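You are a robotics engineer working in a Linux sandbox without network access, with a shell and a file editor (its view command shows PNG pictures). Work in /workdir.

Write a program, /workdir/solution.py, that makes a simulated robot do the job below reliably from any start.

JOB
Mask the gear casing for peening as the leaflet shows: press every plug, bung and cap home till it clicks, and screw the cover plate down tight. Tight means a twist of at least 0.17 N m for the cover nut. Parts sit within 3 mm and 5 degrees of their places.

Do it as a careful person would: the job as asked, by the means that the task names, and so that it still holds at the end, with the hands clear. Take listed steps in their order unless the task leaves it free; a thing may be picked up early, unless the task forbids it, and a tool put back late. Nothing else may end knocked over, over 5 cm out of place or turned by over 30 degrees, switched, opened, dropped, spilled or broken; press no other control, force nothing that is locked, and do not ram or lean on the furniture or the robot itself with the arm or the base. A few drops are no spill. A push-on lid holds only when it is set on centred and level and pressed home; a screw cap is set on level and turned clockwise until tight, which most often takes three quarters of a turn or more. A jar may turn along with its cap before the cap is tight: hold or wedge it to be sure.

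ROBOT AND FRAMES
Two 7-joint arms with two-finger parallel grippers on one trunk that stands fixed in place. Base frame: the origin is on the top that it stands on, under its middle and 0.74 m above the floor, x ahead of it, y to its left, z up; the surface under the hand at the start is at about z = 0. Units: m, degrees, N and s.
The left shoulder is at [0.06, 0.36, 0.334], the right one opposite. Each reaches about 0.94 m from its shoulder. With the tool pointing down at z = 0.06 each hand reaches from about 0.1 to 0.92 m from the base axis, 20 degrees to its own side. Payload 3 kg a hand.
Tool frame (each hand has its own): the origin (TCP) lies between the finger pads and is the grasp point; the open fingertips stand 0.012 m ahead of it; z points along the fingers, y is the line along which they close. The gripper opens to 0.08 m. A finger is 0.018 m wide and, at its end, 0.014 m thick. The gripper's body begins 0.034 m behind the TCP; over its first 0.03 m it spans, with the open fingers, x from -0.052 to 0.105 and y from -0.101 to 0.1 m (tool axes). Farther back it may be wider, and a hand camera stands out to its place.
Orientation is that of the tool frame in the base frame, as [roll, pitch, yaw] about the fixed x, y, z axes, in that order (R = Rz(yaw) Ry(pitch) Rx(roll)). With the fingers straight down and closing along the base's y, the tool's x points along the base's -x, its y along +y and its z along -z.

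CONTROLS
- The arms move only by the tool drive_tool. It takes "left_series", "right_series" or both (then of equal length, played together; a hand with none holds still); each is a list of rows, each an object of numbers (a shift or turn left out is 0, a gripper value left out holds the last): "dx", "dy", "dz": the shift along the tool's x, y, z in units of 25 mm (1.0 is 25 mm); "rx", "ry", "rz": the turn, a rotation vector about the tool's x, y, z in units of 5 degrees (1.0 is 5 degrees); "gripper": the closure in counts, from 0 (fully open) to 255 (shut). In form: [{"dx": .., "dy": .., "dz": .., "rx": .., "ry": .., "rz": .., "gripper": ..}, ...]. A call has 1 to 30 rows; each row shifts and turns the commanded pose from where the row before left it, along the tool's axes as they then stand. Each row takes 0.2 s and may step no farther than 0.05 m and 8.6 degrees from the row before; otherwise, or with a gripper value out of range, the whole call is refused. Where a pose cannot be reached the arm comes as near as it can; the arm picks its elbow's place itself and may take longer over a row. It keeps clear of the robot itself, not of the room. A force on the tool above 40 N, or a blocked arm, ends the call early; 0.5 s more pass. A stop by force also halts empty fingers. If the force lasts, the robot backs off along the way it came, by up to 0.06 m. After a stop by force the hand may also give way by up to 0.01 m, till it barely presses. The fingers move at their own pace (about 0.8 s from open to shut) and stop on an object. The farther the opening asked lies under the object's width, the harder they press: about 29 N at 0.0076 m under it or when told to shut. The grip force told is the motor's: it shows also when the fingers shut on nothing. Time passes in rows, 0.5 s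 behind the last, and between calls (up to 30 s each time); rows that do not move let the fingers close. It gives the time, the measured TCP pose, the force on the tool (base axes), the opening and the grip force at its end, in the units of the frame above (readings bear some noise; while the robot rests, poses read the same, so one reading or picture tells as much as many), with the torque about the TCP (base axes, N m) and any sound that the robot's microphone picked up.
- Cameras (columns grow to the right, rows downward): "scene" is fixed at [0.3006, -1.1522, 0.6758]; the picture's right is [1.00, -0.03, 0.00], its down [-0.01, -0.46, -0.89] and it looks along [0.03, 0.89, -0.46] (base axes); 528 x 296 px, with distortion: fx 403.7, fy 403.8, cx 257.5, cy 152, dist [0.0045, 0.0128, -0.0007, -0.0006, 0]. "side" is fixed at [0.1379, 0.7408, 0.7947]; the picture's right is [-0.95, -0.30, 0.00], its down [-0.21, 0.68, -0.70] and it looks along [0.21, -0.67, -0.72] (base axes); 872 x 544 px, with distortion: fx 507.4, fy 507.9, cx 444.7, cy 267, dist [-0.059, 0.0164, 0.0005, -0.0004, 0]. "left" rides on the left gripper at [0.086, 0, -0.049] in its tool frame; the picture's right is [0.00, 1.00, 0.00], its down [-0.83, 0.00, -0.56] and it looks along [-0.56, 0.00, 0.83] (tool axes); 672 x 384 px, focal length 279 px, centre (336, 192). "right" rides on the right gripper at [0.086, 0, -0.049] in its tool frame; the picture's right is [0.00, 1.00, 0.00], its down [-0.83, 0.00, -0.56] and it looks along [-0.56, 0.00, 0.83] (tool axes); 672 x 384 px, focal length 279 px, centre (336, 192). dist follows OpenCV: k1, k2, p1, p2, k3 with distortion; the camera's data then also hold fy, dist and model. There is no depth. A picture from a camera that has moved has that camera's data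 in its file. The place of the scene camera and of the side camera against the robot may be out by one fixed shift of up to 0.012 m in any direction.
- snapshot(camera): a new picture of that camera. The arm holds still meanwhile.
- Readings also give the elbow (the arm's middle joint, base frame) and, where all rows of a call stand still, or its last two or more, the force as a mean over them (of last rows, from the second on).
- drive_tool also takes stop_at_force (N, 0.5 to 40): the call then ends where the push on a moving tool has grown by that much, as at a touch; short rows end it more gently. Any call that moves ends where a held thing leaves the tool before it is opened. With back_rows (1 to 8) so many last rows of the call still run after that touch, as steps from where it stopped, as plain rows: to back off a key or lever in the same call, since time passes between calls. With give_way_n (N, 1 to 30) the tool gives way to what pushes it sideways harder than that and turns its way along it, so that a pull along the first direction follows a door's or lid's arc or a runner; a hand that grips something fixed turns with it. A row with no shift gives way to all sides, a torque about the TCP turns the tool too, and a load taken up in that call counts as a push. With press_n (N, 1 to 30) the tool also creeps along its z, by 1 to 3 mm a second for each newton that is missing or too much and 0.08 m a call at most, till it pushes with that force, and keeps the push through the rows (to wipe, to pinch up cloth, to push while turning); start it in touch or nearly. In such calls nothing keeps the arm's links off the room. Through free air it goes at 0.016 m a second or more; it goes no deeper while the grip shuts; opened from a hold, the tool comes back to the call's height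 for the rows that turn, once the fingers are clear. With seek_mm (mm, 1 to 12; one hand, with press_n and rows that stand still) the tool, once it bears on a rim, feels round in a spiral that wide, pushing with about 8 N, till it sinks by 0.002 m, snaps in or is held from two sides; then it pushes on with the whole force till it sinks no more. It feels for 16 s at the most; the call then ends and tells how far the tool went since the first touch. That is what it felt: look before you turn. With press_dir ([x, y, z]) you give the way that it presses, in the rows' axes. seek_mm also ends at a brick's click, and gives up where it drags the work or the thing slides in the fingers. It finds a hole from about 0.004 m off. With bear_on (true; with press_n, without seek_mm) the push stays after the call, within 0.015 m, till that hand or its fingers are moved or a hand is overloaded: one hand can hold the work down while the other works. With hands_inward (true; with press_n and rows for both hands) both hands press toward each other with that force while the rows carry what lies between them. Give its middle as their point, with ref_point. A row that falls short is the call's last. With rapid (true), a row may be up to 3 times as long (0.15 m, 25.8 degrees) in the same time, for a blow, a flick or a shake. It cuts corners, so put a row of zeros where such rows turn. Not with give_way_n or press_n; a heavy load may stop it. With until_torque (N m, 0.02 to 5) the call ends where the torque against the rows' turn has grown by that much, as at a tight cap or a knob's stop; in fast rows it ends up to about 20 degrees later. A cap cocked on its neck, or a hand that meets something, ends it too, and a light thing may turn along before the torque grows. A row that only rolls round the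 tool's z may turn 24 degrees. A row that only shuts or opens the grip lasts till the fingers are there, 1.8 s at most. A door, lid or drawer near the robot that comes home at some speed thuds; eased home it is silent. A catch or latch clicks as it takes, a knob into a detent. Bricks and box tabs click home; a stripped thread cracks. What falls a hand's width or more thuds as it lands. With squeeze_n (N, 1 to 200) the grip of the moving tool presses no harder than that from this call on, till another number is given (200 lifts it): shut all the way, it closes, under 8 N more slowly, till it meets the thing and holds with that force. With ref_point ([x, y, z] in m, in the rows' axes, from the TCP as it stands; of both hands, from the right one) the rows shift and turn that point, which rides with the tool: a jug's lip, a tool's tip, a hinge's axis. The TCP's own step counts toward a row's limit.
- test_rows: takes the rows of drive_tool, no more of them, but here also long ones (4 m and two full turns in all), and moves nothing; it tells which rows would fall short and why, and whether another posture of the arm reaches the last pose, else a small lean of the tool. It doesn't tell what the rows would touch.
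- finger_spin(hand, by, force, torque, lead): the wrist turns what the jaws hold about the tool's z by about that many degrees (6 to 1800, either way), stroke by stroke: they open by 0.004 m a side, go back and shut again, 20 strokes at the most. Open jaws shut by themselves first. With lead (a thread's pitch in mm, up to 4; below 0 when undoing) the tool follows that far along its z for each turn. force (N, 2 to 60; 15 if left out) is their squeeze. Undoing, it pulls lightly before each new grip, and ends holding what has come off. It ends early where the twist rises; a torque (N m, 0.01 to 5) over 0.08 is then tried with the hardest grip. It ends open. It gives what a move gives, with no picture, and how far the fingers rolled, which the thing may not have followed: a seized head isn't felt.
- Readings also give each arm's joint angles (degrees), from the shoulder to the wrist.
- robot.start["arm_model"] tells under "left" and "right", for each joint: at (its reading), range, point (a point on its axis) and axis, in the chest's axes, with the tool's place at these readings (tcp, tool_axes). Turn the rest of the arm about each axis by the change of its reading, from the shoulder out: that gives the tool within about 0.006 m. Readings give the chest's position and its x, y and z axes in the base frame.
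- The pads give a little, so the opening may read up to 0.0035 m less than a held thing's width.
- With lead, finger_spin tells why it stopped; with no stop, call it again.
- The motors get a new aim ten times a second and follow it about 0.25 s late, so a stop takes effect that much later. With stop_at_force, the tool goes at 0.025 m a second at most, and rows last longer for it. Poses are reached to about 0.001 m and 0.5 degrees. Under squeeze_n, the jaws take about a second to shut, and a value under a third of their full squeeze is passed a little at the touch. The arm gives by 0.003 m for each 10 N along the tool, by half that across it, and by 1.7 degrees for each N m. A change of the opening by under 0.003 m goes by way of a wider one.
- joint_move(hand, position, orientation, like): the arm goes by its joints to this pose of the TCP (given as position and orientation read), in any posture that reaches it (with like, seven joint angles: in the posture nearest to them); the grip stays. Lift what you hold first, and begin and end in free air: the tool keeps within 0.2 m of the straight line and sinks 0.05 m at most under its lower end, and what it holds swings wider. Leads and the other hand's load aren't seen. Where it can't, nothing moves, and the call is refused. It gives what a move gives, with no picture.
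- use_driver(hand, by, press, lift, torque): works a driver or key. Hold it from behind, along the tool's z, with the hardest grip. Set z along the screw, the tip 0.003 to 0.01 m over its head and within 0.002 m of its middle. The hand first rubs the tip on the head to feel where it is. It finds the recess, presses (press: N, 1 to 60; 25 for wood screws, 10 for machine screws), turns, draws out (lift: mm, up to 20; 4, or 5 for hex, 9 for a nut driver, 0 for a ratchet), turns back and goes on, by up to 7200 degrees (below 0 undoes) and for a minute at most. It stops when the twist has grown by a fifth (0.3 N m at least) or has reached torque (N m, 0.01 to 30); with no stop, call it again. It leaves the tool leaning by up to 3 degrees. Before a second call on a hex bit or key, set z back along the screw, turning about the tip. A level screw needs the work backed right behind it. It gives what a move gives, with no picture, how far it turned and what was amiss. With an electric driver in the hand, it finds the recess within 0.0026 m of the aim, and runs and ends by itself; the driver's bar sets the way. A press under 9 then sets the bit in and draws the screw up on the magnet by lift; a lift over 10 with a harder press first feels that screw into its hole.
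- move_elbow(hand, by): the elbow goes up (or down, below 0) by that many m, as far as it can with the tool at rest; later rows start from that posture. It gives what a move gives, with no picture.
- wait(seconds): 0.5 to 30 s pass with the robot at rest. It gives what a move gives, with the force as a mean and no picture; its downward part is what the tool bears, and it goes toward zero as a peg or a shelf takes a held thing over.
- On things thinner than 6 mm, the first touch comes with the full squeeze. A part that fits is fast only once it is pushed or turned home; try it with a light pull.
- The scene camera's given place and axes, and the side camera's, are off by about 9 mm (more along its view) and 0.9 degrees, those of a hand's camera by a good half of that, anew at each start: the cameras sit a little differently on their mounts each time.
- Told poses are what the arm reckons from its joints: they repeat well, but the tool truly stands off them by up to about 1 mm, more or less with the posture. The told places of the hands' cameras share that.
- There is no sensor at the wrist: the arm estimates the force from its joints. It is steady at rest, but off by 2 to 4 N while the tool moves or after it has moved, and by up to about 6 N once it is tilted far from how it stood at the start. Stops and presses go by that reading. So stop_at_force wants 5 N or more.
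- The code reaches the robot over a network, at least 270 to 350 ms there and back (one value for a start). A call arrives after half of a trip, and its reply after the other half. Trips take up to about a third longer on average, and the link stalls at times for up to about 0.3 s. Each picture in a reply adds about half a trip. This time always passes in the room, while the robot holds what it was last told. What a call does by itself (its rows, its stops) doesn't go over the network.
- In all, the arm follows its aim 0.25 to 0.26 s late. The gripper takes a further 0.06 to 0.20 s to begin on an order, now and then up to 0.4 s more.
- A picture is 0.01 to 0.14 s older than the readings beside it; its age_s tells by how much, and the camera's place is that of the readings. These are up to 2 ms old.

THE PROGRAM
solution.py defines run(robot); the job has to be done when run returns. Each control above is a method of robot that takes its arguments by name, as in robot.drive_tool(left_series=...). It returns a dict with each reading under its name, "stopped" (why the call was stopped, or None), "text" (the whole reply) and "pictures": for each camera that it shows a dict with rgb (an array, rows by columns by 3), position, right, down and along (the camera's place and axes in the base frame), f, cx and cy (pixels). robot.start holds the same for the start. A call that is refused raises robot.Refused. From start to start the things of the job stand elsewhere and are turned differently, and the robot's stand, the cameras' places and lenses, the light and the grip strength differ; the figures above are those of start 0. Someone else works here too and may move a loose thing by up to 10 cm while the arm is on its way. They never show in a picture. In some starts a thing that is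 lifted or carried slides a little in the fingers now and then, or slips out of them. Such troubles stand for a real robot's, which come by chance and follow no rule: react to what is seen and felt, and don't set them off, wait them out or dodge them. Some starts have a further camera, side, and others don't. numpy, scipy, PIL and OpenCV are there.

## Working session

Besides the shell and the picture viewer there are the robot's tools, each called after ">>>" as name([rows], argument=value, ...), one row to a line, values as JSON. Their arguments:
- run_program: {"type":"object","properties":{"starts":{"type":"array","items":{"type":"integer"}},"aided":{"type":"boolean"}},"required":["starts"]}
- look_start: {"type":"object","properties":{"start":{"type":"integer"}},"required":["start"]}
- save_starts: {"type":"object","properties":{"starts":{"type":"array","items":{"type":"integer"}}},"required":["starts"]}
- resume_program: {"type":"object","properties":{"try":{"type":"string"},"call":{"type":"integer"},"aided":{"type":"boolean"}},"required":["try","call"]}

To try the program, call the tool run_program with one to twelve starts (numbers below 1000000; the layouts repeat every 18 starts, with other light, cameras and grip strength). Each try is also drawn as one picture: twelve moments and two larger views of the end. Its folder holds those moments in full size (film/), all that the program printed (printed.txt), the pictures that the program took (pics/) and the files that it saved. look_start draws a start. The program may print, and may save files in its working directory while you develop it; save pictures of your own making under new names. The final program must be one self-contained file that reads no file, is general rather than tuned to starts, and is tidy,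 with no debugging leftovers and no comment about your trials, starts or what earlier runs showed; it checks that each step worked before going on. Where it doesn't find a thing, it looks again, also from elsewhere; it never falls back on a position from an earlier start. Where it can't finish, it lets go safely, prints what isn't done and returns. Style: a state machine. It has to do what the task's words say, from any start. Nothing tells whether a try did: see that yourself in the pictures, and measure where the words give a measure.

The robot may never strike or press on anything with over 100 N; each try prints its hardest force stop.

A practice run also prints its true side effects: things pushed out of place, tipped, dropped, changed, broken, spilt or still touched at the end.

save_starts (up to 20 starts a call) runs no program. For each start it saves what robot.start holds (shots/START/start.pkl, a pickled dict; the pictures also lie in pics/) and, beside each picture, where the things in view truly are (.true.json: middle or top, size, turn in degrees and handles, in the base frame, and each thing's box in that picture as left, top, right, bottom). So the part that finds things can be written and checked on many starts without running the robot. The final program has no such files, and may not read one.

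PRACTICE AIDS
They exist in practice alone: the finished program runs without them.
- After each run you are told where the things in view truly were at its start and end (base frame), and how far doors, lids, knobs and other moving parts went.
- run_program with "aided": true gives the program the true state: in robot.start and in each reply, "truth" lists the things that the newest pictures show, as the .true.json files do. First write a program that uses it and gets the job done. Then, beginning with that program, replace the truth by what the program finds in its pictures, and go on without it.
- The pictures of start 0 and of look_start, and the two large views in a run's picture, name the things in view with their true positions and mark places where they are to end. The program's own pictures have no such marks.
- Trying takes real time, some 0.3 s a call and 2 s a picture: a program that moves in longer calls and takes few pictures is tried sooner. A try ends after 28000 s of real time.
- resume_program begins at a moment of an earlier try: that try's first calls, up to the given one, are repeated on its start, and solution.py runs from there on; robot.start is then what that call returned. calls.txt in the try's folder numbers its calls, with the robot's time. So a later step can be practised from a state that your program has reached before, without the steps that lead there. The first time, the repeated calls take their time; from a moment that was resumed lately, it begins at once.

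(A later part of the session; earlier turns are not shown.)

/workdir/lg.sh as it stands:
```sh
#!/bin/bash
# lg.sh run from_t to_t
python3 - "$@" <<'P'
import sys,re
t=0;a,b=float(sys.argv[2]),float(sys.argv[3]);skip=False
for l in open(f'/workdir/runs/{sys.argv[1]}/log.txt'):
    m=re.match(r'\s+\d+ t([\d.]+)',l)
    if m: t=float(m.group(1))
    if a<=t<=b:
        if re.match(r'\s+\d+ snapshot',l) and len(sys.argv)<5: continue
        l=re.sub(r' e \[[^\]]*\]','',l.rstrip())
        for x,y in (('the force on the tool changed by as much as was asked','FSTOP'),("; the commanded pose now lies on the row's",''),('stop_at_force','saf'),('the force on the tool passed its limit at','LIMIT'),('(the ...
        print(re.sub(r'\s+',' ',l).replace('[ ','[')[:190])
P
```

>>> run_program(starts=[30,31,32,33,34,35,36,37,38,39,40,41], aided=true)

```text
start 30: the program ran to its end; ended at 1244 s after 500 calls; force stops 1, the hardest at 40 N; side effects: none; picture: runs/024_start30/film.png
truly, at the start (base frame, m): cover plate middle [0.257, -0.244, 0.009], turned -2.0 degrees; small plug middle [0.217, 0.337, 0.017], turned -34.0 degrees; small plug middle [0.413, 0.074, 0.017], turned 34.0 degrees; small plug middle [0.331, 0.218, 0.017], turned 106.0 degrees; small plug middle [0.346, 0.311, 0.029], turned -144.0 degrees; small plug middle [0.325, 0.43, 0.008], turned 40.0 degrees; small plug middle [0.396, 0.402, 0.029], turned -106.0 degrees; wide plug middle [0.234, 0.405, 0.017], turned 109.0 degrees; wide plug middle [0.181, 0.015, 0.027], turned 83.0 degrees; large bung middle [0.441, -0.099, 0.017], turned -96.0 degrees; small bung middle [0.421, -0.26, 0.021], turned -158.0 degrees; stud cap middle [0.136, -0.264, 0.011], turned -129.0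 degrees; stud cap middle [0.182, -0.183, 0.007], turned -85.0 degrees; stud cap middle [0.505, -0.229, 0.011], turned 51.0 degrees; stud cap middle [0.512, -0.334, 0.011], turned 175.0 degrees; cover nut middle [0.339, -0.379, 0.012], turned -106.0 degrees
truly, at the end (base frame, m): cover plate middle [0.289, -0.073, 0.067], turned 90.0 degrees; small plug middle [0.362, 0.146, 0.069], turned -34.0 degrees; small plug middle [0.218, 0.146, 0.069], turned 34.0 degrees; small plug middle [0.216, 0.04, 0.069], turned 92.0 degrees; small plug middle [0.363, -0.108, 0.069], turned 171.0 degrees; small plug middle [0.365, 0.04, 0.069], turned -25.0 degrees; small plug middle [0.217, -0.108, 0.069], turned -121.0 degrees; wide plug middle [0.313, 0.146, 0.069], turned 169.0 degrees; wide plug middle [0.267, 0.146, 0.069], turned 82.0 degrees; large bung middle [0.29, 0.086, 0.069], turned -81.0 degrees; small bung middle [0.29, 0.006, 0.069], turned -143.0 degrees; stud cap middle [0.22, -0.018, 0.067], turned -85.0 degrees; stud cap middle [0.36, 0.093, 0.067], turned -66.0 degrees; stud cap middle [0.36, -0.018, 0.067], turned 80.0 degrees; stud cap middle [0.22, 0.093, 0.067], turned -155.0 degrees; cover nut middle [0.256, -0.074, 0.079], turned 152.0 degrees
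[771] The stud cap doesn't lie as planned.
[1244] The casing is masked.
tilts smallpl:3

start 31: the program ran to its end; ended at 1308 s after 545 calls; force stops 0; side effects: none; picture: runs/024_start31/film.png
truly, at the start (base frame, m): cover plate middle [0.161, 0.126, 0.005], turned 177.0 degrees; small plug middle [0.514, 0.335, 0.017], turned -27.0 degrees; small plug middle [0.234, 0.406, 0.017], turned -82.0 degrees; small plug middle [0.485, 0.287, 0.017], turned -82.0 degrees; small plug middle [0.312, 0.586, 0.017], turned 117.0 degrees; small plug middle [0.506, 0.475, 0.017], turned 38.0 degrees; small plug middle [0.27, 0.498, 0.017], turned 124.0 degrees; wide plug middle [0.202, 0.276, 0.017], turned -61.0 degrees; wide plug middle [0.4, 0.356, 0.017], turned 28.0 degrees; large bung middle [0.498, 0.105, 0.017], turned 165.0 degrees; small bung middle [0.149, -0.066, 0.017], turned 49.0 degrees; stud cap middle [0.58, 0.0, 0.011], turned -45.0 degrees; stud cap middle [0.509, -0.233, 0.007], turned 93.0 degrees; stud cap middle [0.507, 0.015, 0.011], turned 102.0 degrees; stud cap middle [0.344, -0.13, 0.015], turned -29.0 degrees; cover nut middle [0.393, -0.328, 0.008], turned 70.0 degrees
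truly, at the end (base frame, m): cover plate middle [0.34, 0.077, 0.067], turned 90.0 degrees; small plug middle [0.413, 0.042, 0.069], turned -42.0 degrees; small plug middle [0.412, 0.296, 0.069], turned -127.0 degrees; small plug middle [0.414, 0.19, 0.069], turned -127.0 degrees; small plug middle [0.268, 0.296, 0.069], turned 27.0 degrees; small plug middle [0.267, 0.042, 0.069], turned -51.0 degrees; small plug middle [0.266, 0.19, 0.069], turned 34.0 degrees; wide plug middle [0.317, 0.296, 0.069], turned -91.0 degrees; wide plug middle [0.363, 0.296, 0.069], turned -2.0 degrees; large bung middle [0.34, 0.236, 0.069], turned 120.0 degrees; small bung middle [0.34, 0.156, 0.069], turned 64.0 degrees; stud cap middle [0.27, 0.132, 0.067], turned -45.0 degrees; stud cap middle [0.41, 0.132, 0.067], turned -153.0 degrees; stud cap middle [0.41, 0.243, 0.067], turned 103.0 degrees; stud cap middle [0.27, 0.243, 0.067], turned -60.0 degrees; cover nut middle [0.306, 0.076, 0.079], turned 53.0 degrees
[148] The fingers didn't get down to the cover plate.
[325] The cover nut has shifted in the fingers.
[332] The cover nut has shifted in the fingers.
[340] The cover nut has shifted in the fingers.
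[345] The cover nut has shifted in the fingers.
[356] The cover nut has shifted in the fingers.
[364] The cover nut has shifted in the fingers.
[1308] The casing is masked.
tilts

start 32: the program ran to its end; ended at 1309 s after 536 calls; force stops 0; side effects: none; picture: runs/024_start32/film.png
truly, at the start (base frame, m): cover plate middle [0.35, -0.093, 0.009], turned -94.0 degrees; small plug middle [0.448, 0.297, 0.027], turned -146.0 degrees; small plug middle [0.354, 0.345, 0.017], turned -40.0 degrees; small plug middle [0.237, 0.147, 0.027], turned -173.0 degrees; small plug middle [0.396, 0.328, 0.027], turned -90.0 degrees; small plug middle [0.202, 0.404, 0.017], turned 127.0 degrees; small plug middle [0.209, 0.228, 0.008], turned 71.0 degrees; wide plug middle [0.26, 0.433, 0.029], turned 71.0 degrees; wide plug middle [0.464, 0.529, 0.017], turned 43.0 degrees; large bung middle [0.478, 0.141, 0.017], turned 172.0 degrees; small bung middle [0.535, -0.159, 0.017], turned -40.0 degrees; stud cap middle [0.206, 0.08, 0.011], turned -36.0 degrees; stud cap middle [0.213, -0.259, 0.011], turned 157.0 degrees; stud cap middle [0.103, -0.034, 0.011], turned -103.0 degrees; stud cap middle [0.163, 0.036, 0.011], turned 160.0 degrees; cover nut middle [0.349, -0.303, 0.008], turned -141.0 degrees
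truly, at the end (base frame, m): cover plate middle [0.339, 0.077, 0.067], turned -90.0 degrees; small plug middle [0.266, 0.19, 0.069], turned 169.0 degrees; small plug middle [0.412, 0.296, 0.069], turned -88.0 degrees; small plug middle [0.413, 0.042, 0.069], turned -173.0 degrees; small plug middle [0.414, 0.19, 0.069], turned -149.0 degrees; small plug middle [0.267, 0.042, 0.069], turned 127.0 degrees; small plug middle [0.268, 0.296, 0.069], turned -144.0 degrees; wide plug middle [0.363, 0.296, 0.069], turned 57.0 degrees; wide plug middle [0.317, 0.296, 0.069], turned -2.0 degrees; large bung middle [0.34, 0.236, 0.069], turned 176.0 degrees; small bung middle [0.34, 0.156, 0.069], turned -80.0 degrees; stud cap middle [0.27, 0.132, 0.067], turned -33.0 degrees; stud cap middle [0.41, 0.132, 0.067], turned -173.0 degrees; stud cap middle [0.41, 0.243, 0.067], turned -103.0 degrees; stud cap middle [0.27, 0.243, 0.067], turned 114.0 degrees; cover nut middle [0.306, 0.076, 0.079], turned 138.0 degrees
[183] The cover plate has shifted in the fingers.
[530] Halted in carry: stopped in row 3 (right hand): the held thing left the tool; the commanded pose is now the measured one
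[532] The small bung has left the fingers.
[652] The large bung has shifted in the fingers.
[1309] The casing is masked.
tilts

start 33: the program ran to its end; ended at 1095 s after 455 calls; force stops 0; side effects: none; picture: runs/024_start33/film.png
truly, at the start (base frame, m): cover plate middle [0.292, -0.215, 0.009], turned 0.0 degrees; small plug middle [0.473, 0.33, 0.017], turned 79.0 degrees; small plug middle [0.218, 0.169, 0.017], turned 99.0 degrees; small plug middle [0.259, 0.293, 0.017], turned 75.0 degrees; small plug middle [0.272, 0.486, 0.017], turned -139.0 degrees; small plug middle [0.262, 0.416, 0.017], turned -68.0 degrees; small plug middle [0.206, 0.214, 0.017], turned 94.0 degrees; wide plug middle [0.363, 0.483, 0.017], turned -60.0 degrees; wide plug middle [0.485, 0.087, 0.017], turned -131.0 degrees; large bung middle [0.497, 0.005, 0.017], turned -96.0 degrees; small bung middle [0.277, -0.315, 0.021], turned -134.0 degrees; stud cap middle [0.354, -0.224, 0.015], turned -107.0 degrees; stud cap middle [0.272, -0.121, 0.007], turned 169.0 degrees; stud cap middle [0.165, -0.208, 0.011], turned -150.0 degrees; stud cap middle [0.529, -0.361, 0.011], turned 91.0 degrees; cover nut middle [0.603, -0.23, 0.008], turned -174.0 degrees
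truly, at the end (base frame, m): cover plate middle [0.34, -0.024, 0.067], turned 90.0 degrees; small plug middle [0.413, -0.058, 0.069], turned 34.0 degrees; small plug middle [0.414, 0.09, 0.069], turned 24.0 degrees; small plug middle [0.412, 0.196, 0.069], turned 0.0 degrees; small plug middle [0.266, 0.09, 0.069], turned 131.0 degrees; small plug middle [0.267, -0.058, 0.069], turned 157.0 degrees; small plug middle [0.268, 0.196, 0.069], turned 95.0 degrees; wide plug middle [0.363, 0.196, 0.069], turned -75.0 degrees; wide plug middle [0.317, 0.196, 0.069], turned -130.0 degrees; large bung middle [0.34, 0.136, 0.069], turned -111.0 degrees; small bung middle [0.34, 0.056, 0.069], turned -119.0 degrees; stud cap middle [0.27, 0.032, 0.067], turned -108.0 degrees; stud cap middle [0.27, 0.143, 0.067], turned 123.0 degrees; stud cap middle [0.41, 0.032, 0.067], turned -60.0 degrees; stud cap middle [0.41, 0.143, 0.067], turned 109.0 degrees; cover nut middle [0.374, -0.024, 0.079], turned -175.0 degrees
[1095] The casing is masked.
tilts

start 34: the program ran to its end; ended at 1313 s after 552 calls; force stops 0; side effects: none; picture: runs/024_start34/film.png
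truly, at the start (base frame, m): cover plate middle [0.292, -0.165, 0.009], turned 0.0 degrees; small plug middle [0.222, 0.291, 0.017], turned -170.0 degrees; small plug middle [0.217, 0.435, 0.017], turned 98.0 degrees; small plug middle [0.473, 0.261, 0.017], turned -146.0 degrees; small plug middle [0.238, 0.33, 0.017], turned -24.0 degrees; small plug middle [0.21, 0.169, 0.008], turned 92.0 degrees; small plug middle [0.314, 0.304, 0.017], turned 43.0 degrees; wide plug middle [0.398, 0.313, 0.017], turned 81.0 degrees; wide plug middle [0.241, 0.406, 0.011], turned 90.0 degrees; large bung middle [0.432, -0.138, 0.021], turned -90.0 degrees; small bung middle [0.397, -0.294, 0.021], turned -54.0 degrees; stud cap middle [0.172, 0.12, 0.011], turned -52.0 degrees; stud cap middle [0.507, 0.003, 0.011], turned 46.0 degrees; stud cap middle [0.183, 0.01, 0.011], turned -70.0 degrees; stud cap middle [0.511, -0.106, 0.007], turned 88.0 degrees; cover nut middle [0.35, -0.168, 0.012], turned 98.0 degrees
truly, at the end (base frame, m): cover plate middle [0.339, 0.026, 0.067], turned 90.0 degrees; small plug middle [0.266, 0.14, 0.069], turned 130.0 degrees; small plug middle [0.267, -0.008, 0.069], turned -22.0 degrees; small plug middle [0.414, 0.14, 0.069], turned -130.0 degrees; small plug middle [0.412, 0.246, 0.069], turned -39.0 degrees; small plug middle [0.413, -0.008, 0.069], turned 72.0 degrees; small plug middle [0.268, 0.246, 0.069], turned 87.0 degrees; wide plug middle [0.317, 0.246, 0.069], turned 21.0 degrees; wide plug middle [0.363, 0.246, 0.069], turned 103.0 degrees; large bung middle [0.34, 0.186, 0.069], turned -120.0 degrees; small bung middle [0.34, 0.106, 0.069], turned -9.0 degrees; stud cap middle [0.41, 0.193, 0.067], turned -53.0 degrees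; stud cap middle [0.27, 0.193, 0.067], turned 46.0 degrees; stud cap middle [0.41, 0.082, 0.067], turned -99.0 degrees; stud cap middle [0.27, 0.082, 0.067], turned -151.0 degrees; cover nut middle [0.374, 0.026, 0.079], turned 65.0 degrees
[843] The stud cap doesn't lie as planned.
[1312] The casing is masked.
tilts smallpl:2

start 35: the program ran to its end; ended at 1137 s after 468 calls; force stops 1, the hardest at 40 N; side effects: none; picture: runs/024_start35/film.png
truly, at the start (base frame, m): cover plate middle [0.505, -0.528, 0.005], turned -59.0 degrees; small plug middle [0.212, 0.006, 0.008], turned -102.0 degrees; small plug middle [0.506, 0.006, 0.017], turned 4.0 degrees; small plug middle [0.319, 0.368, 0.017], turned -21.0 degrees; small plug middle [0.481, 0.218, 0.017], turned -156.0 degrees; small plug middle [0.24, 0.206, 0.017], turned -179.0 degrees; small plug middle [0.23, 0.239, 0.017], turned -64.0 degrees; wide plug middle [0.358, 0.163, 0.017], turned -151.0 degrees; wide plug middle [0.331, 0.328, 0.029], turned 88.0 degrees; large bung middle [0.274, -0.343, 0.021], turned -66.0 degrees; small bung middle [0.57, -0.356, 0.017], turned 146.0 degrees; stud cap middle [0.212, -0.493, 0.011], turned 119.0 degrees; stud cap middle [0.483, -0.158, 0.011], turned 71.0 degrees; stud cap middle [0.147, -0.201, 0.011], turned -78.0 degrees; stud cap middle [0.33, -0.281, 0.015], turned -4.0 degrees; cover nut middle [0.306, -0.215, 0.008], turned 103.0 degrees
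truly, at the end (base frame, m): cover plate middle [0.34, -0.123, 0.067], turned -90.0 degrees; small plug middle [0.267, -0.158, 0.069], turned -124.0 degrees; small plug middle [0.412, 0.096, 0.069], turned 4.0 degrees; small plug middle [0.266, -0.01, 0.069], turned -21.0 degrees; small plug middle [0.414, -0.01, 0.069], turned -171.0 degrees; small plug middle [0.268, 0.096, 0.069], turned 166.0 degrees; small plug middle [0.413, -0.158, 0.069], turned -79.0 degrees; wide plug middle [0.317, 0.096, 0.069], turned 164.0 degrees; wide plug middle [0.363, 0.096, 0.069], turned 59.0 degrees; large bung middle [0.34, 0.036, 0.069], turned -51.0 degrees; small bung middle [0.34, -0.044, 0.069], turned 132.0 degrees; stud cap middle [0.27, 0.043, 0.067], turned -136.0 degrees; stud cap middle [0.41, 0.043, 0.067], turned 40.0 degrees; stud cap middle [0.27, -0.068, 0.067], turned -79.0 degrees; stud cap middle [0.41, -0.068, 0.067], turned -20.0 degrees; cover nut middle [0.306, -0.124, 0.079], turned 93.0 degrees
[1137] The casing is masked.
tilts smallpl:2

start 36: the program ran to its end; ended at 1106 s after 455 calls; force stops 0; side effects: none; picture: runs/024_start36/film.png
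truly, at the start (base frame, m): cover plate middle [0.292, -0.215, 0.009], turned 0.0 degrees; small plug middle [0.268, 0.404, 0.017], turned -66.0 degrees; small plug middle [0.515, 0.31, 0.017], turned -19.0 degrees; small plug middle [0.24, 0.361, 0.017], turned -151.0 degrees; small plug middle [0.441, 0.446, 0.017], turned -55.0 degrees; small plug middle [0.232, 0.203, 0.027], turned -162.0 degrees; small plug middle [0.201, 0.272, 0.017], turned -108.0 degrees; wide plug middle [0.388, 0.484, 0.017], turned 171.0 degrees; wide plug middle [0.394, 0.455, 0.013], turned 74.0 degrees; large bung middle [0.191, 0.071, 0.017], turned -43.0 degrees; small bung middle [0.502, -0.188, 0.017], turned -125.0 degrees; stud cap middle [0.179, -0.321, 0.011], turned -56.0 degrees; stud cap middle [0.338, -0.414, 0.011], turned -68.0 degrees; stud cap middle [0.477, -0.072, 0.011], turned 33.0 degrees; stud cap middle [0.247, -0.417, 0.011], turned -49.0 degrees; cover nut middle [0.161, -0.149, 0.008], turned -14.0 degrees
truly, at the end (base frame, m): cover plate middle [0.339, -0.023, 0.067], turned 90.0 degrees; small plug middle [0.266, 0.09, 0.069], turned -140.0 degrees; small plug middle [0.413, -0.058, 0.069], turned -64.0 degrees; small plug middle [0.412, 0.196, 0.069], turned 179.0 degrees; small plug middle [0.267, -0.058, 0.069], turned -160.0 degrees; small plug middle [0.414, 0.09, 0.069], turned -162.0 degrees; small plug middle [0.268, 0.196, 0.069], turned 177.0 degrees; wide plug middle [0.317, 0.196, 0.069], turned 153.0 degrees; wide plug middle [0.363, 0.196, 0.069], turned -152.0 degrees; large bung middle [0.34, 0.136, 0.069], turned -58.0 degrees; small bung middle [0.34, 0.056, 0.069], turned -94.0 degrees; stud cap middle [0.41, 0.143, 0.067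], turned -84.0 degrees; stud cap middle [0.27, 0.032, 0.067], turned -158.0 degrees; stud cap middle [0.41, 0.032, 0.067], turned 32.0 degrees; stud cap middle [0.27, 0.143, 0.067], turned -154.0 degrees; cover nut middle [0.374, -0.024, 0.079], turned 36.0 degrees
[1106] The casing is masked.
tilts

start 37: the program ran to its end; ended at 1488 s after 601 calls; force stops 9, the hardest at 40 N; side effects: none; picture: runs/024_start37/film.png
truly, at the start (base frame, m): cover plate middle [0.292, -0.265, 0.009], turned 0.0 degrees; small plug middle [0.247, 0.419, 0.017], turned 103.0 degrees; small plug middle [0.207, 0.099, 0.017], turned 157.0 degrees; small plug middle [0.513, 0.182, 0.017], turned -136.0 degrees; small plug middle [0.244, 0.372, 0.017], turned 27.0 degrees; small plug middle [0.218, 0.029, 0.017], turned -54.0 degrees; small plug middle [0.466, 0.286, 0.02], turned -19.0 degrees; wide plug middle [0.489, 0.232, 0.011], turned -74.0 degrees; wide plug middle [0.266, 0.192, 0.017], turned -56.0 degrees; large bung middle [0.152, -0.069, 0.017], turned 17.0 degrees; small bung middle [0.553, -0.31, 0.017], turned -13.0 degrees; stud cap middle [0.484, 0.123, 0.011], turned -171.0 degrees; stud cap middle [0.254, -0.449, 0.011], turned -89.0 degrees; stud cap middle [0.209, -0.188, 0.011], turned -20.0 degrees; stud cap middle [0.494, -0.196, 0.011], turned -18.0 degrees; cover nut middle [0.503, -0.047, 0.008], turned 136.0 degrees
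truly, at the end (base frame, m): cover plate middle [0.339, -0.074, 0.067], turned 90.0 degrees; small plug middle [0.413, -0.108, 0.069], turned 163.0 degrees; small plug middle [0.268, 0.146, 0.069], turned 112.0 degrees; small plug middle [0.266, 0.04, 0.069], turned -136.0 degrees; small plug middle [0.412, 0.146, 0.069], turned 28.0 degrees; small plug middle [0.414, 0.04, 0.069], turned -54.0 degrees; small plug middle [0.267, -0.108, 0.069], turned -109.0 degrees; wide plug middle [0.363, 0.146, 0.069], turned 23.0 degrees; wide plug middle [0.317, 0.146, 0.069], turned -116.0 degrees; large bung middle [0.34, 0.086, 0.069], turned 17.0 degrees; small bung middle [0.34, 0.006, 0.069], turned -58.0 degrees; stud cap middle [0.41, 0.093, 0.067], turned 160.0 degrees; stud cap middle [0.27, 0.093, 0.067], turned 48.0 degrees; stud cap middle [0.41, -0.018, 0.067], turned -6.0 degrees; stud cap middle [0.27, -0.018, 0.067], turned 72.0 degrees; cover nut middle [0.306, -0.074, 0.079], turned 81.0 degrees
[177] The cover nut doesn't lie as planned.
[504] The cover nut has shifted in the fingers.
[1488] The casing is masked.
tilts

start 38: the program ran to its end; ended at 1459 s after 603 calls; force stops 0; side effects: none; picture: runs/024_start38/film.png
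truly, at the start (base frame, m): cover plate middle [0.32, -0.065, 0.009], turned -84.0 degrees; small plug middle [0.456, 0.556, 0.029], turned -102.0 degrees; small plug middle [0.429, 0.485, 0.029], turned -77.0 degrees; small plug middle [0.297, 0.455, 0.017], turned -158.0 degrees; small plug middle [0.336, 0.653, 0.008], turned -176.0 degrees; small plug middle [0.414, 0.624, 0.029], turned -12.0 degrees; small plug middle [0.468, 0.599, 0.017], turned 134.0 degrees; wide plug middle [0.474, 0.377, 0.011], turned -133.0 degrees; wide plug middle [0.385, 0.663, 0.017], turned 41.0 degrees; large bung middle [0.46, -0.027, 0.021], turned 178.0 degrees; small bung middle [0.46, -0.144, 0.021], turned 73.0 degrees; stud cap middle [0.482, 0.182, 0.011], turned -41.0 degrees; stud cap middle [0.192, -0.028, 0.011], turned 54.0 degrees; stud cap middle [0.21, -0.212, 0.011], turned 39.0 degrees; stud cap middle [0.38, -0.013, 0.015], turned -148.0 degrees; cover nut middle [0.083, 0.115, 0.008], turned 28.0 degrees
truly, at the end (base frame, m): cover plate middle [0.339, 0.177, 0.067], turned -90.0 degrees; small plug middle [0.267, 0.142, 0.069], turned 138.0 degrees; small plug middle [0.412, 0.396, 0.069], turned -170.0 degrees; small plug middle [0.414, 0.29, 0.069], turned 141.0 degrees; small plug middle [0.413, 0.142, 0.069], turned -153.0 degrees; small plug middle [0.266, 0.29, 0.069], turned -42.0 degrees; small plug middle [0.268, 0.396, 0.069], turned 89.0 degrees; wide plug middle [0.317, 0.396, 0.069], turned -88.0 degrees; wide plug middle [0.363, 0.396, 0.069], turned 40.0 degrees; large bung middle [0.34, 0.336, 0.069], turned 163.0 degrees; small bung middle [0.34, 0.256, 0.069], turned 78.0 degrees; stud cap middle [0.41, 0.343, 0.067], turned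 -25.0 degrees; stud cap middle [0.27, 0.343, 0.069], turned -86.0 degrees; stud cap middle [0.41, 0.232, 0.067], turned 54.0 degrees; stud cap middle [0.27, 0.232, 0.067], turned -178.0 degrees; cover nut middle [0.374, 0.176, 0.079], turned -126.0 degrees
[148] Halted in carry: stopped (right hand): the held thing left the tool; the commanded pose is now the measured one
[148] The cover plate has left the fingers.
[624] The small bung doesn't lie as planned.
[654] The small bung has shifted in the fingers.
[1176] Halted in carry: stopped in row 1 (left hand): the held thing left the tool; the commanded pose is now the measured one
[1176] The small plug has left the fingers.
[1459] The casing is masked.
tilts

start 39: the program ran to its end; ended at 1443 s after 623 calls; force stops 0; side effects: none; picture: runs/024_start39/film.png
truly, at the start (base frame, m): cover plate middle [0.242, -0.143, 0.009], turned 131.0 degrees; small plug middle [0.187, 0.179, 0.027], turned 84.0 degrees; small plug middle [0.203, 0.464, 0.017], turned -131.0 degrees; small plug middle [0.157, 0.1, 0.017], turned 15.0 degrees; small plug middle [0.464, 0.39, 0.017], turned 135.0 degrees; small plug middle [0.411, 0.429, 0.017], turned -11.0 degrees; small plug middle [0.222, 0.297, 0.017], turned 57.0 degrees; wide plug middle [0.334, 0.348, 0.029], turned 141.0 degrees; wide plug middle [0.403, 0.479, 0.017], turned -179.0 degrees; large bung middle [0.335, -0.369, 0.017], turned 160.0 degrees; small bung middle [0.326, -0.189, 0.021], turned -90.0 degrees; stud cap middle [0.433, 0.122, 0.011], turned -176.0 degrees; stud cap middle [0.465, -0.167, 0.011], turned 44.0 degrees; stud cap middle [0.081, -0.043, 0.011], turned 115.0 degrees; stud cap middle [0.333, -0.096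, 0.015], turned 25.0 degrees; cover nut middle [0.575, -0.256, 0.008], turned 7.0 degrees
truly, at the end (base frame, m): cover plate middle [0.289, 0.026, 0.067], turned 90.0 degrees; small plug middle [0.216, 0.14, 0.069], turned 84.0 degrees; small plug middle [0.362, 0.246, 0.069], turned -176.0 degrees; small plug middle [0.364, 0.14, 0.069], turned -89.0 degrees; small plug middle [0.363, -0.008, 0.069], turned 149.0 degrees; small plug middle [0.217, -0.008, 0.069], turned -41.0 degrees; small plug middle [0.218, 0.246, 0.069], turned 72.0 degrees; wide plug middle [0.267, 0.246, 0.069], turned 20.0 degrees; wide plug middle [0.313, 0.246, 0.069], turned 150.0 degrees; large bung middle [0.29, 0.186, 0.069], turned 175.0 degrees; small bung middle [0.29, 0.106, 0.069], turned -104.0 degrees; stud cap middle [0.22, 0.082, 0.067], turned -129.0 degrees; stud cap middle [0.36, 0.082, 0.067], turned 43.0 degrees; stud cap middle [0.36, 0.193, 0.067], turned 130.0 degrees; stud cap middle [0.22, 0.193, 0.067], turned 9.0 degrees; cover nut middle [0.324, 0.026, 0.079], turned 4.0 degrees
[205] The cover nut has left the fingers.
[725] The wide plug has shifted in the fingers.
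[730] The wide plug has shifted in the fingers.
[742] The wide plug didn't stay on its seat.
[916] The wide plug has left the fingers.
[1443] The casing is masked.
tilts wideplu:2

start 40: the program ran to its end; ended at 1153 s after 459 calls; force stops 0; side effects: none; picture: runs/024_start40/film.png
truly, at the start (base frame, m): cover plate middle [0.296, -0.302, 0.005], turned 96.0 degrees; small plug middle [0.343, 0.586, 0.008], turned 179.0 degrees; small plug middle [0.33, 0.423, 0.029], turned -68.0 degrees; small plug middle [0.286, 0.637, 0.017], turned 59.0 degrees; small plug middle [0.438, 0.562, 0.017], turned 146.0 degrees; small plug middle [0.431, 0.243, 0.017], turned -10.0 degrees; small plug middle [0.376, 0.428, 0.017], turned 138.0 degrees; wide plug middle [0.154, 0.486, 0.017], turned 108.0 degrees; wide plug middle [0.471, 0.457, 0.017], turned -112.0 degrees; large bung middle [0.378, -0.094, 0.021], turned -168.0 degrees; small bung middle [0.165, 0.049, 0.017], turned 48.0 degrees; stud cap middle [0.442, 0.088, 0.011], turned -94.0 degrees; stud cap middle [0.141, -0.156, 0.011], turned 164.0 degrees; stud cap middle [0.201, -0.162, 0.015], turned 156.0 degrees; stud cap middle [0.288, 0.042, 0.011], turned 157.0 degrees; cover nut middle [0.47, -0.067, 0.008], turned -18.0 degrees
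truly, at the end (base frame, m): cover plate middle [0.289, 0.127, 0.067], turned 90.0 degrees; small plug middle [0.217, 0.092, 0.069], turned -146.0 degrees; small plug middle [0.364, 0.24, 0.069], turned -113.0 degrees; small plug middle [0.218, 0.346, 0.069], turned 27.0 degrees; small plug middle [0.362, 0.346, 0.069], turned 102.0 degrees; small plug middle [0.216, 0.24, 0.069], turned 5.0 degrees; small plug middle [0.363, 0.092, 0.069], turned 78.0 degrees; wide plug middle [0.267, 0.346, 0.069], turned 3.0 degrees; wide plug middle [0.313, 0.346, 0.069], turned 143.0 degrees; large bung middle [0.29, 0.286, 0.069], turned 178.0 degrees; small bung middle [0.29, 0.206, 0.069], turned 18.0 degrees; stud cap middle [0.22, 0.182, 0.067], turned -109.0 degrees; stud cap middle [0.36, 0.293, 0.067], turned 160.0 degrees; stud cap middle [0.36, 0.182, 0.067], turned 157.0 degrees; stud cap middle [0.22, 0.293, 0.067], turned -159.0 degrees; cover nut middle [0.256, 0.126, 0.079], turned -61.0 degrees
[922] The small plug has shifted in the fingers.
[1152] The casing is masked.
tilts

start 41: the program ran to its end; ended at 1169 s after 474 calls; force stops 0; side effects: none; picture: runs/024_start41/film.png
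truly, at the start (base frame, m): cover plate middle [0.305, -0.117, 0.009], turned 1.0 degrees; small plug middle [0.44, 0.53, 0.017], turned -73.0 degrees; small plug middle [0.218, 0.268, 0.01], turned -72.0 degrees; small plug middle [0.27, 0.589, 0.017], turned 127.0 degrees; small plug middle [0.237, 0.506, 0.017], turned 18.0 degrees; small plug middle [0.202, 0.34, 0.017], turned 178.0 degrees; small plug middle [0.17, 0.263, 0.008], turned 97.0 degrees; wide plug middle [0.482, 0.497, 0.017], turned 167.0 degrees; wide plug middle [0.472, 0.352, 0.011], turned 152.0 degrees; large bung middle [0.165, 0.006, 0.017], turned 97.0 degrees; small bung middle [0.444, -0.196, 0.021], turned 91.0 degrees; stud cap middle [0.146, -0.089, 0.011], turned -103.0 degrees; stud cap middle [0.512, 0.025, 0.011], turned -79.0 degrees; stud cap middle [0.466, 0.256, 0.011], turned 19.0 degrees; stud cap middle [0.294, -0.249, 0.015], turned 26.0 degrees; cover nut middle [0.394, -0.302, 0.008], turned 69.0 degrees
truly, at the end (base frame, m): cover plate middle [0.341, 0.077, 0.067], turned 90.0 degrees; small plug middle [0.44, 0.53, 0.017], turned -73.0 degrees; small plug middle [0.218, 0.268, 0.01], turned -72.0 degrees; small plug middle [0.27, 0.589, 0.017], turned 127.0 degrees; small plug middle [0.237, 0.506, 0.017], turned 18.0 degrees; small plug middle [0.202, 0.34, 0.017], turned 178.0 degrees; small plug middle [0.17, 0.263, 0.008], turned 97.0 degrees; wide plug middle [0.363, 0.296, 0.069], turned 138.0 degrees; wide plug middle [0.315, 0.291, 0.074], turned -52.0 degrees; large bung middle [0.34, 0.236, 0.069], turned 52.0 degrees; small bung middle [0.34, 0.156, 0.069], turned 62.0 degrees; stud cap middle [0.146, -0.089, 0.011], turned -103.0 degrees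; stud cap middle [0.512, 0.025, 0.011], turned -79.0 degrees; stud cap middle [0.466, 0.256, 0.011], turned 19.0 degrees; stud cap middle [0.579, 0.428, 0.011], turned 161.0 degrees; cover nut middle [0.327, -0.287, 0.008], turned 99.0 degrees
esn't lie as planned.
[556] The cover nut has left the fingers.
[1036] Halted in carry: stopped in row 3 (left hand): the arm was blocked; the commanded pose is now the measured one
[1038] Halted in carry: stopped in row 2 (left hand): the arm was blocked (arm near the robot's body); the commanded pose is now the measured one
[1040] Halted in carry: stopped in row 2 (left hand): the arm was blocked (arm near the robot's body); the commanded pose is now the measured one
[1049] The wide plug didn't go onto its seat.
[1052] Halted in carry: stopped in row 2 (left hand): the arm was blocked (arm near the robot's body); the commanded pose is now the measured one
[1054] Halted in carry: stopped in row 2 (left hand): the arm was blocked (arm near the robot's body); the commanded pose is now the measured one
[1058] The wide plug has shifted in the fingers.
[1094] The wide plug didn't go onto its seat.
[1122] The wide plug didn't go onto its seat.
[1124] Halted in replan: there is no place to put the part down
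[1124] Halted in replan: there is no place to put the part down
[1124] Halted in replan: there is no place to put the part down
[1124] Halted in replan: there is no place to put the part down
[1124] Halted in replan: there is no place to put the part down
[1124] Halted in replan: there is no place to put the part down
[1124] Halted in replan: there is no place to put the part down
[1124] Halted in replan: there is no place to put the part down
[1124] Halted in replan: there is no place to put the part down
[1124] Halted in replan: there is no place to put the part down
[1124] Halted in replan: there is no place to put the part down
[1124] Halted in replan: there is no place to put the part down
[1124] Halted in replan: there is no place to put the part down
[1124] Halted in replan: there is no place to put the part down
[1124] Halted in replan: there is no place to put the part down
[1124] Halted in replan: there is no place to put the part down
[1124] Halted in replan: there is no place to put the part down
[1124] Halted in replan: there is no place to put the part down
[1124] Halted in replan: there is no place to put the part down
[1124] Halted in replan: there is no place to put the part down
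[1124] Halted in replan: there is no place to put the part down
[1169] Not done: cover nut, wide plug, stud cap, stud cap, stud cap, stud cap, small plug, small plug, small plug, small plug, small plug, small plug.
tilts smallpl:107 smallpl:96 wideplu:32 covernu:180
```

```bash
cd /workdir
cut -c1-120 runs/024_start41/printed.txt | head -8; ./lg.sh 024_start41 395 640 | grep -v "^ small\|^ stud\|^ wide\|^ large\|joint\|stroke\|ut':" | cut -c1-150 | tail -62
```

```text
[138] The cover plate has left the fingers.
[234] The cover plate has shifted in the fingers.
[468] The cover nut doesn't lie as planned.
[556] The cover nut has left the fingers.
[1036] Halted in carry: stopped in row 3 (left hand): the arm was blocked; the commanded pose is now the measured one
[1038] Halted in carry: stopped in row 2 (left hand): the arm was blocked (arm near the robot's body); the commanded pos
[1040] Halted in carry: stopped in row 2 (left hand): the arm was blocked (arm near the robot's body); the commanded pos
[1049] The wide plug didn't go onto its seat.
 169 t396.2 drive15 r [374.2 77. 89.9] q [48 22 6 129 -5 29 -172] F [-0.4 0.5 2.1] g34.0/0
 170 t397.5 drive1 r [374.1 77. 89.9] q [48 22 6 129 -5 29 -172] F [-1. 0.7 2.6] g24.0/38
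 172 t405.2 drive15 r [374.9 77.4 89.7] q [47 22 7 130 -5 28 -172] F [-0.8 1.8 2.2] g34.0/0
 173 t406.5 drive1 r [374.7 77.5 89.6] q [47 22 7 130 -5 28 -172] F [-0.8 1.6 1.6] g24.0/38
 175 t414.2 drive15 r [374.1 77. 88.9] q [46 22 7 129 -6 28 -171] F [0.2 2.5 1.9] g35.0/0
 176 t415.4 drive1 r [374. 77.1 89. ] q [46 22 7 129 -6 28 -171] F [-0.1 3.1 1.8] g23.9/38
 178 t423.8 drive15 r [374.3 76.9 88.4] q [46 23 8 129 -7 29 -171] F [-0.2 2.2 2.1] g34.9/0
 179 t425.3 drive1 r [374.3 76.9 88.4] q [46 23 8 129 -7 29 -171] F [-0.2 2. 2.8] g23.9/38
 181 t428.4 drive4 r [374.3 77.1 88.3] q [46 23 8 129 -6 29 -171] F [-0.4 -0.2 1.7] g34.8/0
 182 t429.6 drive1 r [374.4 77. 88.3] q [46 23 8 129 -6 29 -171] F [1.2 0.1 1.5] g23.9/38
 184 t432.7 drive4 r [374.6 77.2 88.2] q [45 23 8 129 -7 29 -171] F [1.3 1.8 1. ] g34.6/0
 185 t434.1 drive1 r [374.6 77.3 88.2] q [45 23 8 129 -7 29 -171] F [1.1 1. 1.2] g24.1/38
 187 t438.0 drive6 r [374.4 76.7 88.1] q [44 23 10 129 -8 28 -170] F [0. 1.1 4.3] g34.6/0
 188 t439.2 drive1 r [374.3 77.2 88. ] q [44 23 10 129 -8 28 -170] F [-0.5 2. 4.7] g24.1/39
 190 t448.9 drive15 r [374.2 77.7 88. ] q [43 23 10 129 -8 28 -170] F [0.8 1. 0.9] g34.1/0
 191 t450.1 drive1 r [374.5 77.4 87.9] q [43 23 10 129 -8 28 -170] F [1.5 -1. 0.7] g24.1/38
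 193 t453.5 drive5 r [374.4 77.1 87.7] q [41 23 12 129 -10 29 -168] F [-0.1 -0.6 3.3] g34.6/0
 194 t454.9 drive1 r [374.4 77.2 87.8] q [41 23 12 129 -10 29 -169] F [0.4 0. 3.8] g23.6/38
 196 t458.3 drive4 r [374.2 77.4 88.6] q [40 23 14 130 -11 28 -168] F [0.1 1.1 3.1] g34.7/0
 197 t460.1 drive5 r [373.7 76.5 149. ] q [37 15 17 130 -7 36 -171] F [0.1 1.1 1.7] g34.7/0
 shows_at ('cover nut', np.True_)
 TRUE [394. -302. 8.] tilt 0 tool est
CHOOSE
 plan right cover nut [394.4 -301.9 7.5] t1 -> [305.3 76.8 79.4] cost 3.2 0.9 0.2 th28 o0.0 z16.9 w14 cpu 3.2
APPROACH cover nut
 200 t468.0 drive4 r [394. -301.7 66.9] q [1 10 3 153 32 40 -160] F [-2.3 0.4 3.1] g38.8/0
PRINT The cover nut doesn't lie as planned.
 202 t470.7 drive4 r [393.7 -301.5 150.1] q [0 -5 2 154 25 53 -153] F [-2.4 2.1 2.2] g38.8/0
 TRUE [394. -302. 8.] tilt 0 tool est [394.4 -301.9 7.5]
CHOOSE
SEARCH
 casing [339.7 169.3 0. ] 0.09
 cover nut [394.7 -301.9 7. ] t1 n4
CHOOSE
EXAMINE cover nut
 casing [339.7 169.3 0. ] 0.09
 cover nut [394.5 -302. 7.2] t1 n6
CHOOSE
 plan left cover nut [394.5 -302. 7.2] t1 -> [305.3 76.8 79.4] cost 3.7 0.7 1.7 th0 o0.0 z15.4 w18 cpu 1.3
APPROACH cover nut
 241 t546.8 drive4 l [393.8 -301.7 64.6] q [64 54 0 76 0 50 -26] F [-1.8 1.9 -0.6] g42.6/0
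 plan left cover nut [394.3 -301.9 7.2] t1 -> [305.3 76.8 79.4] cost 3.2 0.6 0.7 th7 o0.0 z15.4 w18 cpu 1.2
 TRUE [394. -302. 8.] tilt 0 tool est [394.3 -301.9 7.2]
GRIP cover nut
 243 t552.6 drive17 l [394.3 -301.4 15.6] q [64 56 -1 82 3 35 -14] F [-0.4 1.3 -0.5] g42.6/0 {'saf': 10}
 244 t554.1 drive1 l [394.4 -301.4 15.6] q [64 56 -1 82 3 35 -14] F [-0.3 1.2 -0.6] g24.0/38
 245 t556.3 drive6 l [394.6 -301.6 150.9] q [65 42 -2 86 4 45 -14] F [-0.1 1.8 0.7] g0.0/28 STOP 6 (left): the held thing left the tool
PRINT The cover nut has left the fingers.
 246 t557.9 drive2 l [394.6 -301.7 151.1] q [65 42 -2 86 4 45 -14] F [-0.5 1.5 0.6] g33.0/0
 TRUE [327. -287. 8.] tilt 180 tool est
SEARCH
 casing [339.7 169.3 0. ] 0.09
 cover nut [327.5 -286.7 6.4] t180 n5
CHOOSE
EXAMINE cover nut
 casing [339.7 169.3 0. ] 0.09
 cover nut [327.6 -286.7 6.5] t179 n7
CHOOSE
 plan left stud cap [294.5 -249.4 14.7] t1 -> [580. 430. 11.5] cost 1.4 0.5 0.9 th1 o0.0 z19.2 w19 cpu 32.9
APPROACH stud cap
```

```bash
cd /workdir; ./lg.sh 024_start41 995 1175 | grep -v "^ small\|^ stud\|^ large" | sed 's/the arm was blocked/BLK/' | cut -c1-175 | uniq | head -95
```

```text
 413 t998.4 drive15 l [540.6 530.8 16.4] q [-24 31 4 127 2 29 -159] F [-3.6 0.1 2.9] g21.4/38 {'saf': 6}
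 414 t1000.9 drive7 l [540.3 531.1 150.4] q [-25 13 5 130 2 45 -158] F [-1.7 0.4 0. ] g30.4/0
EXAMINE wide plug
 415 t1002.3 joint l [570. 551.3 150. ] q [-20 15 0 128 0 37 -171] d1 F [-0.5 0.7 0.6] g30.4/0
 418 t1007.2 joint l [537.9 559.9 150.5] q [-16 12 -7 134 2 34 -84] d2 F [-0.1 1.7 -0.7] g30.4/0
 casing [339.7 169.3 0. ] 0.09
 wide plug [549.1 539.6 10.2] t101 n2
CHOOSE
 plan left wide plug [549.1 539.6 10.2] t101 -> [316.5 296.3 68.5] cost 10.9 4.0 2.3 th56 o9.0 z33.2 w8 cpu 0.2
APPROACH wide plug
 421 t1012.9 joint l [559.8 551.6 150.3] q [-29 37 3 93 14 93 18] d1 F [-0.6 0.6 -0.2] g30.4/0
 422 t1014.5 drive4 l [561.2 553.1 65.2] q [-28 46 2 91 13 86 16] F [-0.6 0.8 0.8] g24.4/0
 plan left wide plug [549. 539.7 10.2] t101 -> [316.5 296.3 68.5] cost 12.1 1.3 6.3 th56 o10.5 z30.2 w18 cpu 0.3
 TRUE [550. 540. 11.] tilt 101 tool est [549. 539.7 10.2]
GRIP wide plug
 424 t1018.9 drive14 l [559.8 551.3 17.9] q [-28 51 2 89 13 83 15] F [-1.9 -0.3 -1.2] g34.4/0 {'saf': 10}
 425 t1020.2 drive1 l [559.8 551.2 17.8] q [-28 51 2 89 13 83 15] F [-1.6 0. -1.5] g14.5/38
 426 t1022.3 drive6 l [560.7 552.1 150.2] q [-28 37 2 92 14 94 17] F [-1.8 1. 0.4] g14.5/38
 held [5.7 0. 16.7] lean -55.9 0.0
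 TRUE [550. 540. 143.] tilt 101 tool [6.3 -0.2 16.5] est
CARRY wide plug
 427 t1025.4 joint l [357.3 911.7 194.4] q [-79 19 20 121 -70 33 12] d2 F [-2.1 1.7 2.9] g14.5/38
 REFUSED joint_move left it found no way there; nothing moved
 428 t1028.2 joint l [549.1 576. 96.2] q [-69 29 35 133 -88 7 10] d3 F [0.2 1.4 0.9] g14.5/38
 REFUSED joint_move left it found no way there; nothing moved
 429 t1029.8 joint l [541.1 376.1 103.3] q [-68 35 45 138 -102 -4 13] d3 F [-0.8 5.3 0.5] g14.5/38
 430 t1031.1 joint l [466.7 207.4 154.2] q [-65 39 54 145 -106 -17 7] d3 F [-1.5 2.9 -1.3] g14.5/38
 431 t1034.2 joint l [312.8 304.1 149.8] q [-109 46 51 166 -133 -18 12] d6 F [0. 1. -1.4] g14.5/38
 432 t1035.5 drive3 l [312.4 305.1 125.2] q [-108 53 46 164 -139 -14 14] F [-1. 1.2 -0.7] g14.5/38 the left forearm leant on something, up to 34 N STOP 3 (left): BLK
PRINT Halted in carry: stopped in row 3 (left hand): BLK; the commanded pose is now the measured one
RECOVER wide plug
REPLAN wide plug
 433 t1036.9 drive3 l [312.2 304. 149.8] q [-110 48 52 166 -136 -18 15] F [-0.9 0.9 -1.1] g14.5/38
CARRY wide plug
 434 t1038.1 drive3 l [311.3 304.2 144.1] q [-110 49 50 166 -136 -17 14] F [-0.8 2.7 0.4] g14.5/38 the left forearm leant on something, up to 4 N STOP 2 (left): BLK (arm near
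PRINT Halted in carry: stopped in row 2 (left hand): BLK (arm near the robot's body); the commanded pose is now the measured one
RECOVER wide plug
REPLAN wide plug
 435 t1039.3 drive2 l [310.7 305.6 149.8] q [-110 47 51 166 -135 -18 14] F [-1.7 1.5 -0.1] g14.5/38
CARRY wide plug
 436 t1040.5 drive3 l [311.3 305.7 144.1] q [-110 48 50 166 -135 -17 13] F [-1. 2.9 0.4] g14.5/38 the left forearm leant on something, up to 6 N STOP 2 (left): BLK (arm near 
PRINT Halted in carry: stopped in row 2 (left hand): BLK (arm near the robot's body); the commanded pose is now the measured one
RECOVER wide plug
REPLAN wide plug
 437 t1041.8 drive2 l [311.3 305.9 149.8] q [-110 47 51 166 -134 -18 13] F [-0.4 2. 0.2] g14.5/38
CARRY wide plug
 438 t1043.2 drive3 l [311.6 305.4 107.8] q [-106 56 44 162 -142 -12 15] F [-2.4 2.7 1.4] g14.5/38
 in_hand True
 held [5.8 0. 17.3] lean -55.6 -0.0 shift [0. 0. 0.]
 TRUE [318. 295. 92.] tilt 3 tool [6.2 0.3 19. ] est
SET wide plug
 440 t1046.4 drive15 l [311. 306.1 89.7] q [-105 59 41 160 -144 -11 14] F [-2. 3.3 0.7] g14.5/38 {'saf': 18} STOP 10 (left): BLK (arm near the robot's body)
 441 t1047.6 drive2 l [311. 305.9 92.6] q [-105 59 41 160 -143 -11 14] F [-2.1 3.8 0.2] g14.5/38
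 442 t1048.9 drive10 l [310.9 306.2 91.6] q [-105 59 41 160 -143 -11 14] F [-1.3 2.5 -0.3] g14.5/37 {'press_n': 12, 'seek_mm': 3} STOP 3 (left): BLK (arm near the robot's bod
PRINT The wide plug didn't go onto its seat.
 TRUE [317. 296. 76.] tilt 1 tool [6.3 0.2 18.6] est
REPLAN wide plug
 443 t1050.6 drive4 l [310.7 305.4 149.9] q [-110 46 52 166 -136 -18 16] F [-1.3 3.2 -2.2] g14.5/38
CARRY wide plug
 444 t1051.8 drive3 l [310.6 305.6 143. ] q [-109 47 50 165 -136 -17 15] F [-1.8 1.2 -2.3] g14.5/38 STOP 2 (left): BLK (arm near the robot's body)
PRINT Halted in carry: stopped in row 2 (left hand): BLK (arm near the robot's body); the commanded pose is now the measured one
RECOVER wide plug
REPLAN wide plug
 445 t1053.1 drive2 l [310.9 305.7 150.2] q [-110 46 52 166 -135 -18 16] F [-0.8 1.8 -2.9] g14.5/38
CARRY wide plug
 446 t1054.3 drive3 l [310.7 306.3 137.9] q [-108 48 49 165 -136 -17 14] F [-1.6 2.3 -0.2] g14.5/37 STOP 2 (left): BLK (arm near the robot's body)
PRINT Halted in carry: stopped in row 2 (left hand): BLK (arm near the robot's body); the commanded pose is now the measured one
RECOVER wide plug
REPLAN wide plug
 447 t1055.6 drive2 l [310.7 306.4 150.2] q [-109 45 52 166 -134 -19 14] F [-2.2 2.8 -2. ] g14.5/38
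CARRY wide plug
 448 t1056.7 joint l [311.5 305.4 150.4] q [-110 45 52 166 -134 -18 14] d4 F [-3.2 1.7 -0.9] g14.5/38
 449 t1058.5 drive3 l [311.3 305.6 107.8] q [-106 55 44 162 -141 -12 14] F [-0.8 1.6 2.1] g14.5/38
 in_hand True
PRINT The wide plug has shifted in the fingers.
 held [1.6 -0. 20.7] lean -40.9 0.2 shift [0. 0. 0.]
 TRUE [317. 296. 92.] tilt 1 tool [6.7 0.1 18.2] est
REPLAN wide plug
 451 t1060.5 drive3 l [311.5 305.9 150.4] q [-110 46 53 166 -136 -18 16] F [-0.6 3.1 -0.6] g14.5/38
CARRY wide plug
 452 t1063.5 joint l [480.6 490.9 134.1] q [-91 15 58 150 -91 4 -24] d4 F [-0.4 3.5 0.9] g14.5/38
 REFUSED joint_move left it found no way there; nothing moved
 453 t1067.1 joint l [420.3 482.2 101.6] q [-49 5 33 153 -35 36 -95] d1 F [1.3 1.8 0.7] g14.5/38
 454 t1070.0 joint l [326.1 302.8 149.5] q [-8 -5 9 156 22 68 -165] d0 F [-1.4 0.4 0.3] g14.5/38
 455 t1072.2 drive3 l [327.4 302.4 110.6] q [-8 2 9 155 22 61 -167] F [-0.5 2.4 -0.6] g14.5/38
 in_hand True
 held [1.9 -0.1 22.1] lean -42.6 0.3 shift [0. 0. 0.]
 TRUE [321. 299. 92.] tilt 14 tool [6.7 -0.3 18.8] est
SET wide plug
 457 t1075.3 drive15 l [329.3 303.4 96.7] q [-8 6 8 154 22 60 -168] F [-1.3 1.4 2.8] g14.5/38 {'saf': 18} STOP 9 (left): FSTOP line, as far along as the tool got
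 458 t1076.5 drive2 l [328.1 303.2 98.9] q [-8 6 8 154 22 61 -168] F [-2. 1.1 -0.6] g14.5/38
 459 t1094.2 drive10 l [329.3 304.6 94.8] q [-9 7 8 154 23 60 -167] F [-5.5 2.2 8.5] g14.5/38 {'press_n': 12, 'seek_mm': 3} the left went: [0.001, 0.0013, -0.0013]
PRINT The wide plug didn't go onto its seat.
 TRUE [321. 299. 78.] tilt 1 tool [4.1 0.3 19.1] est
REPLAN wide plug
```

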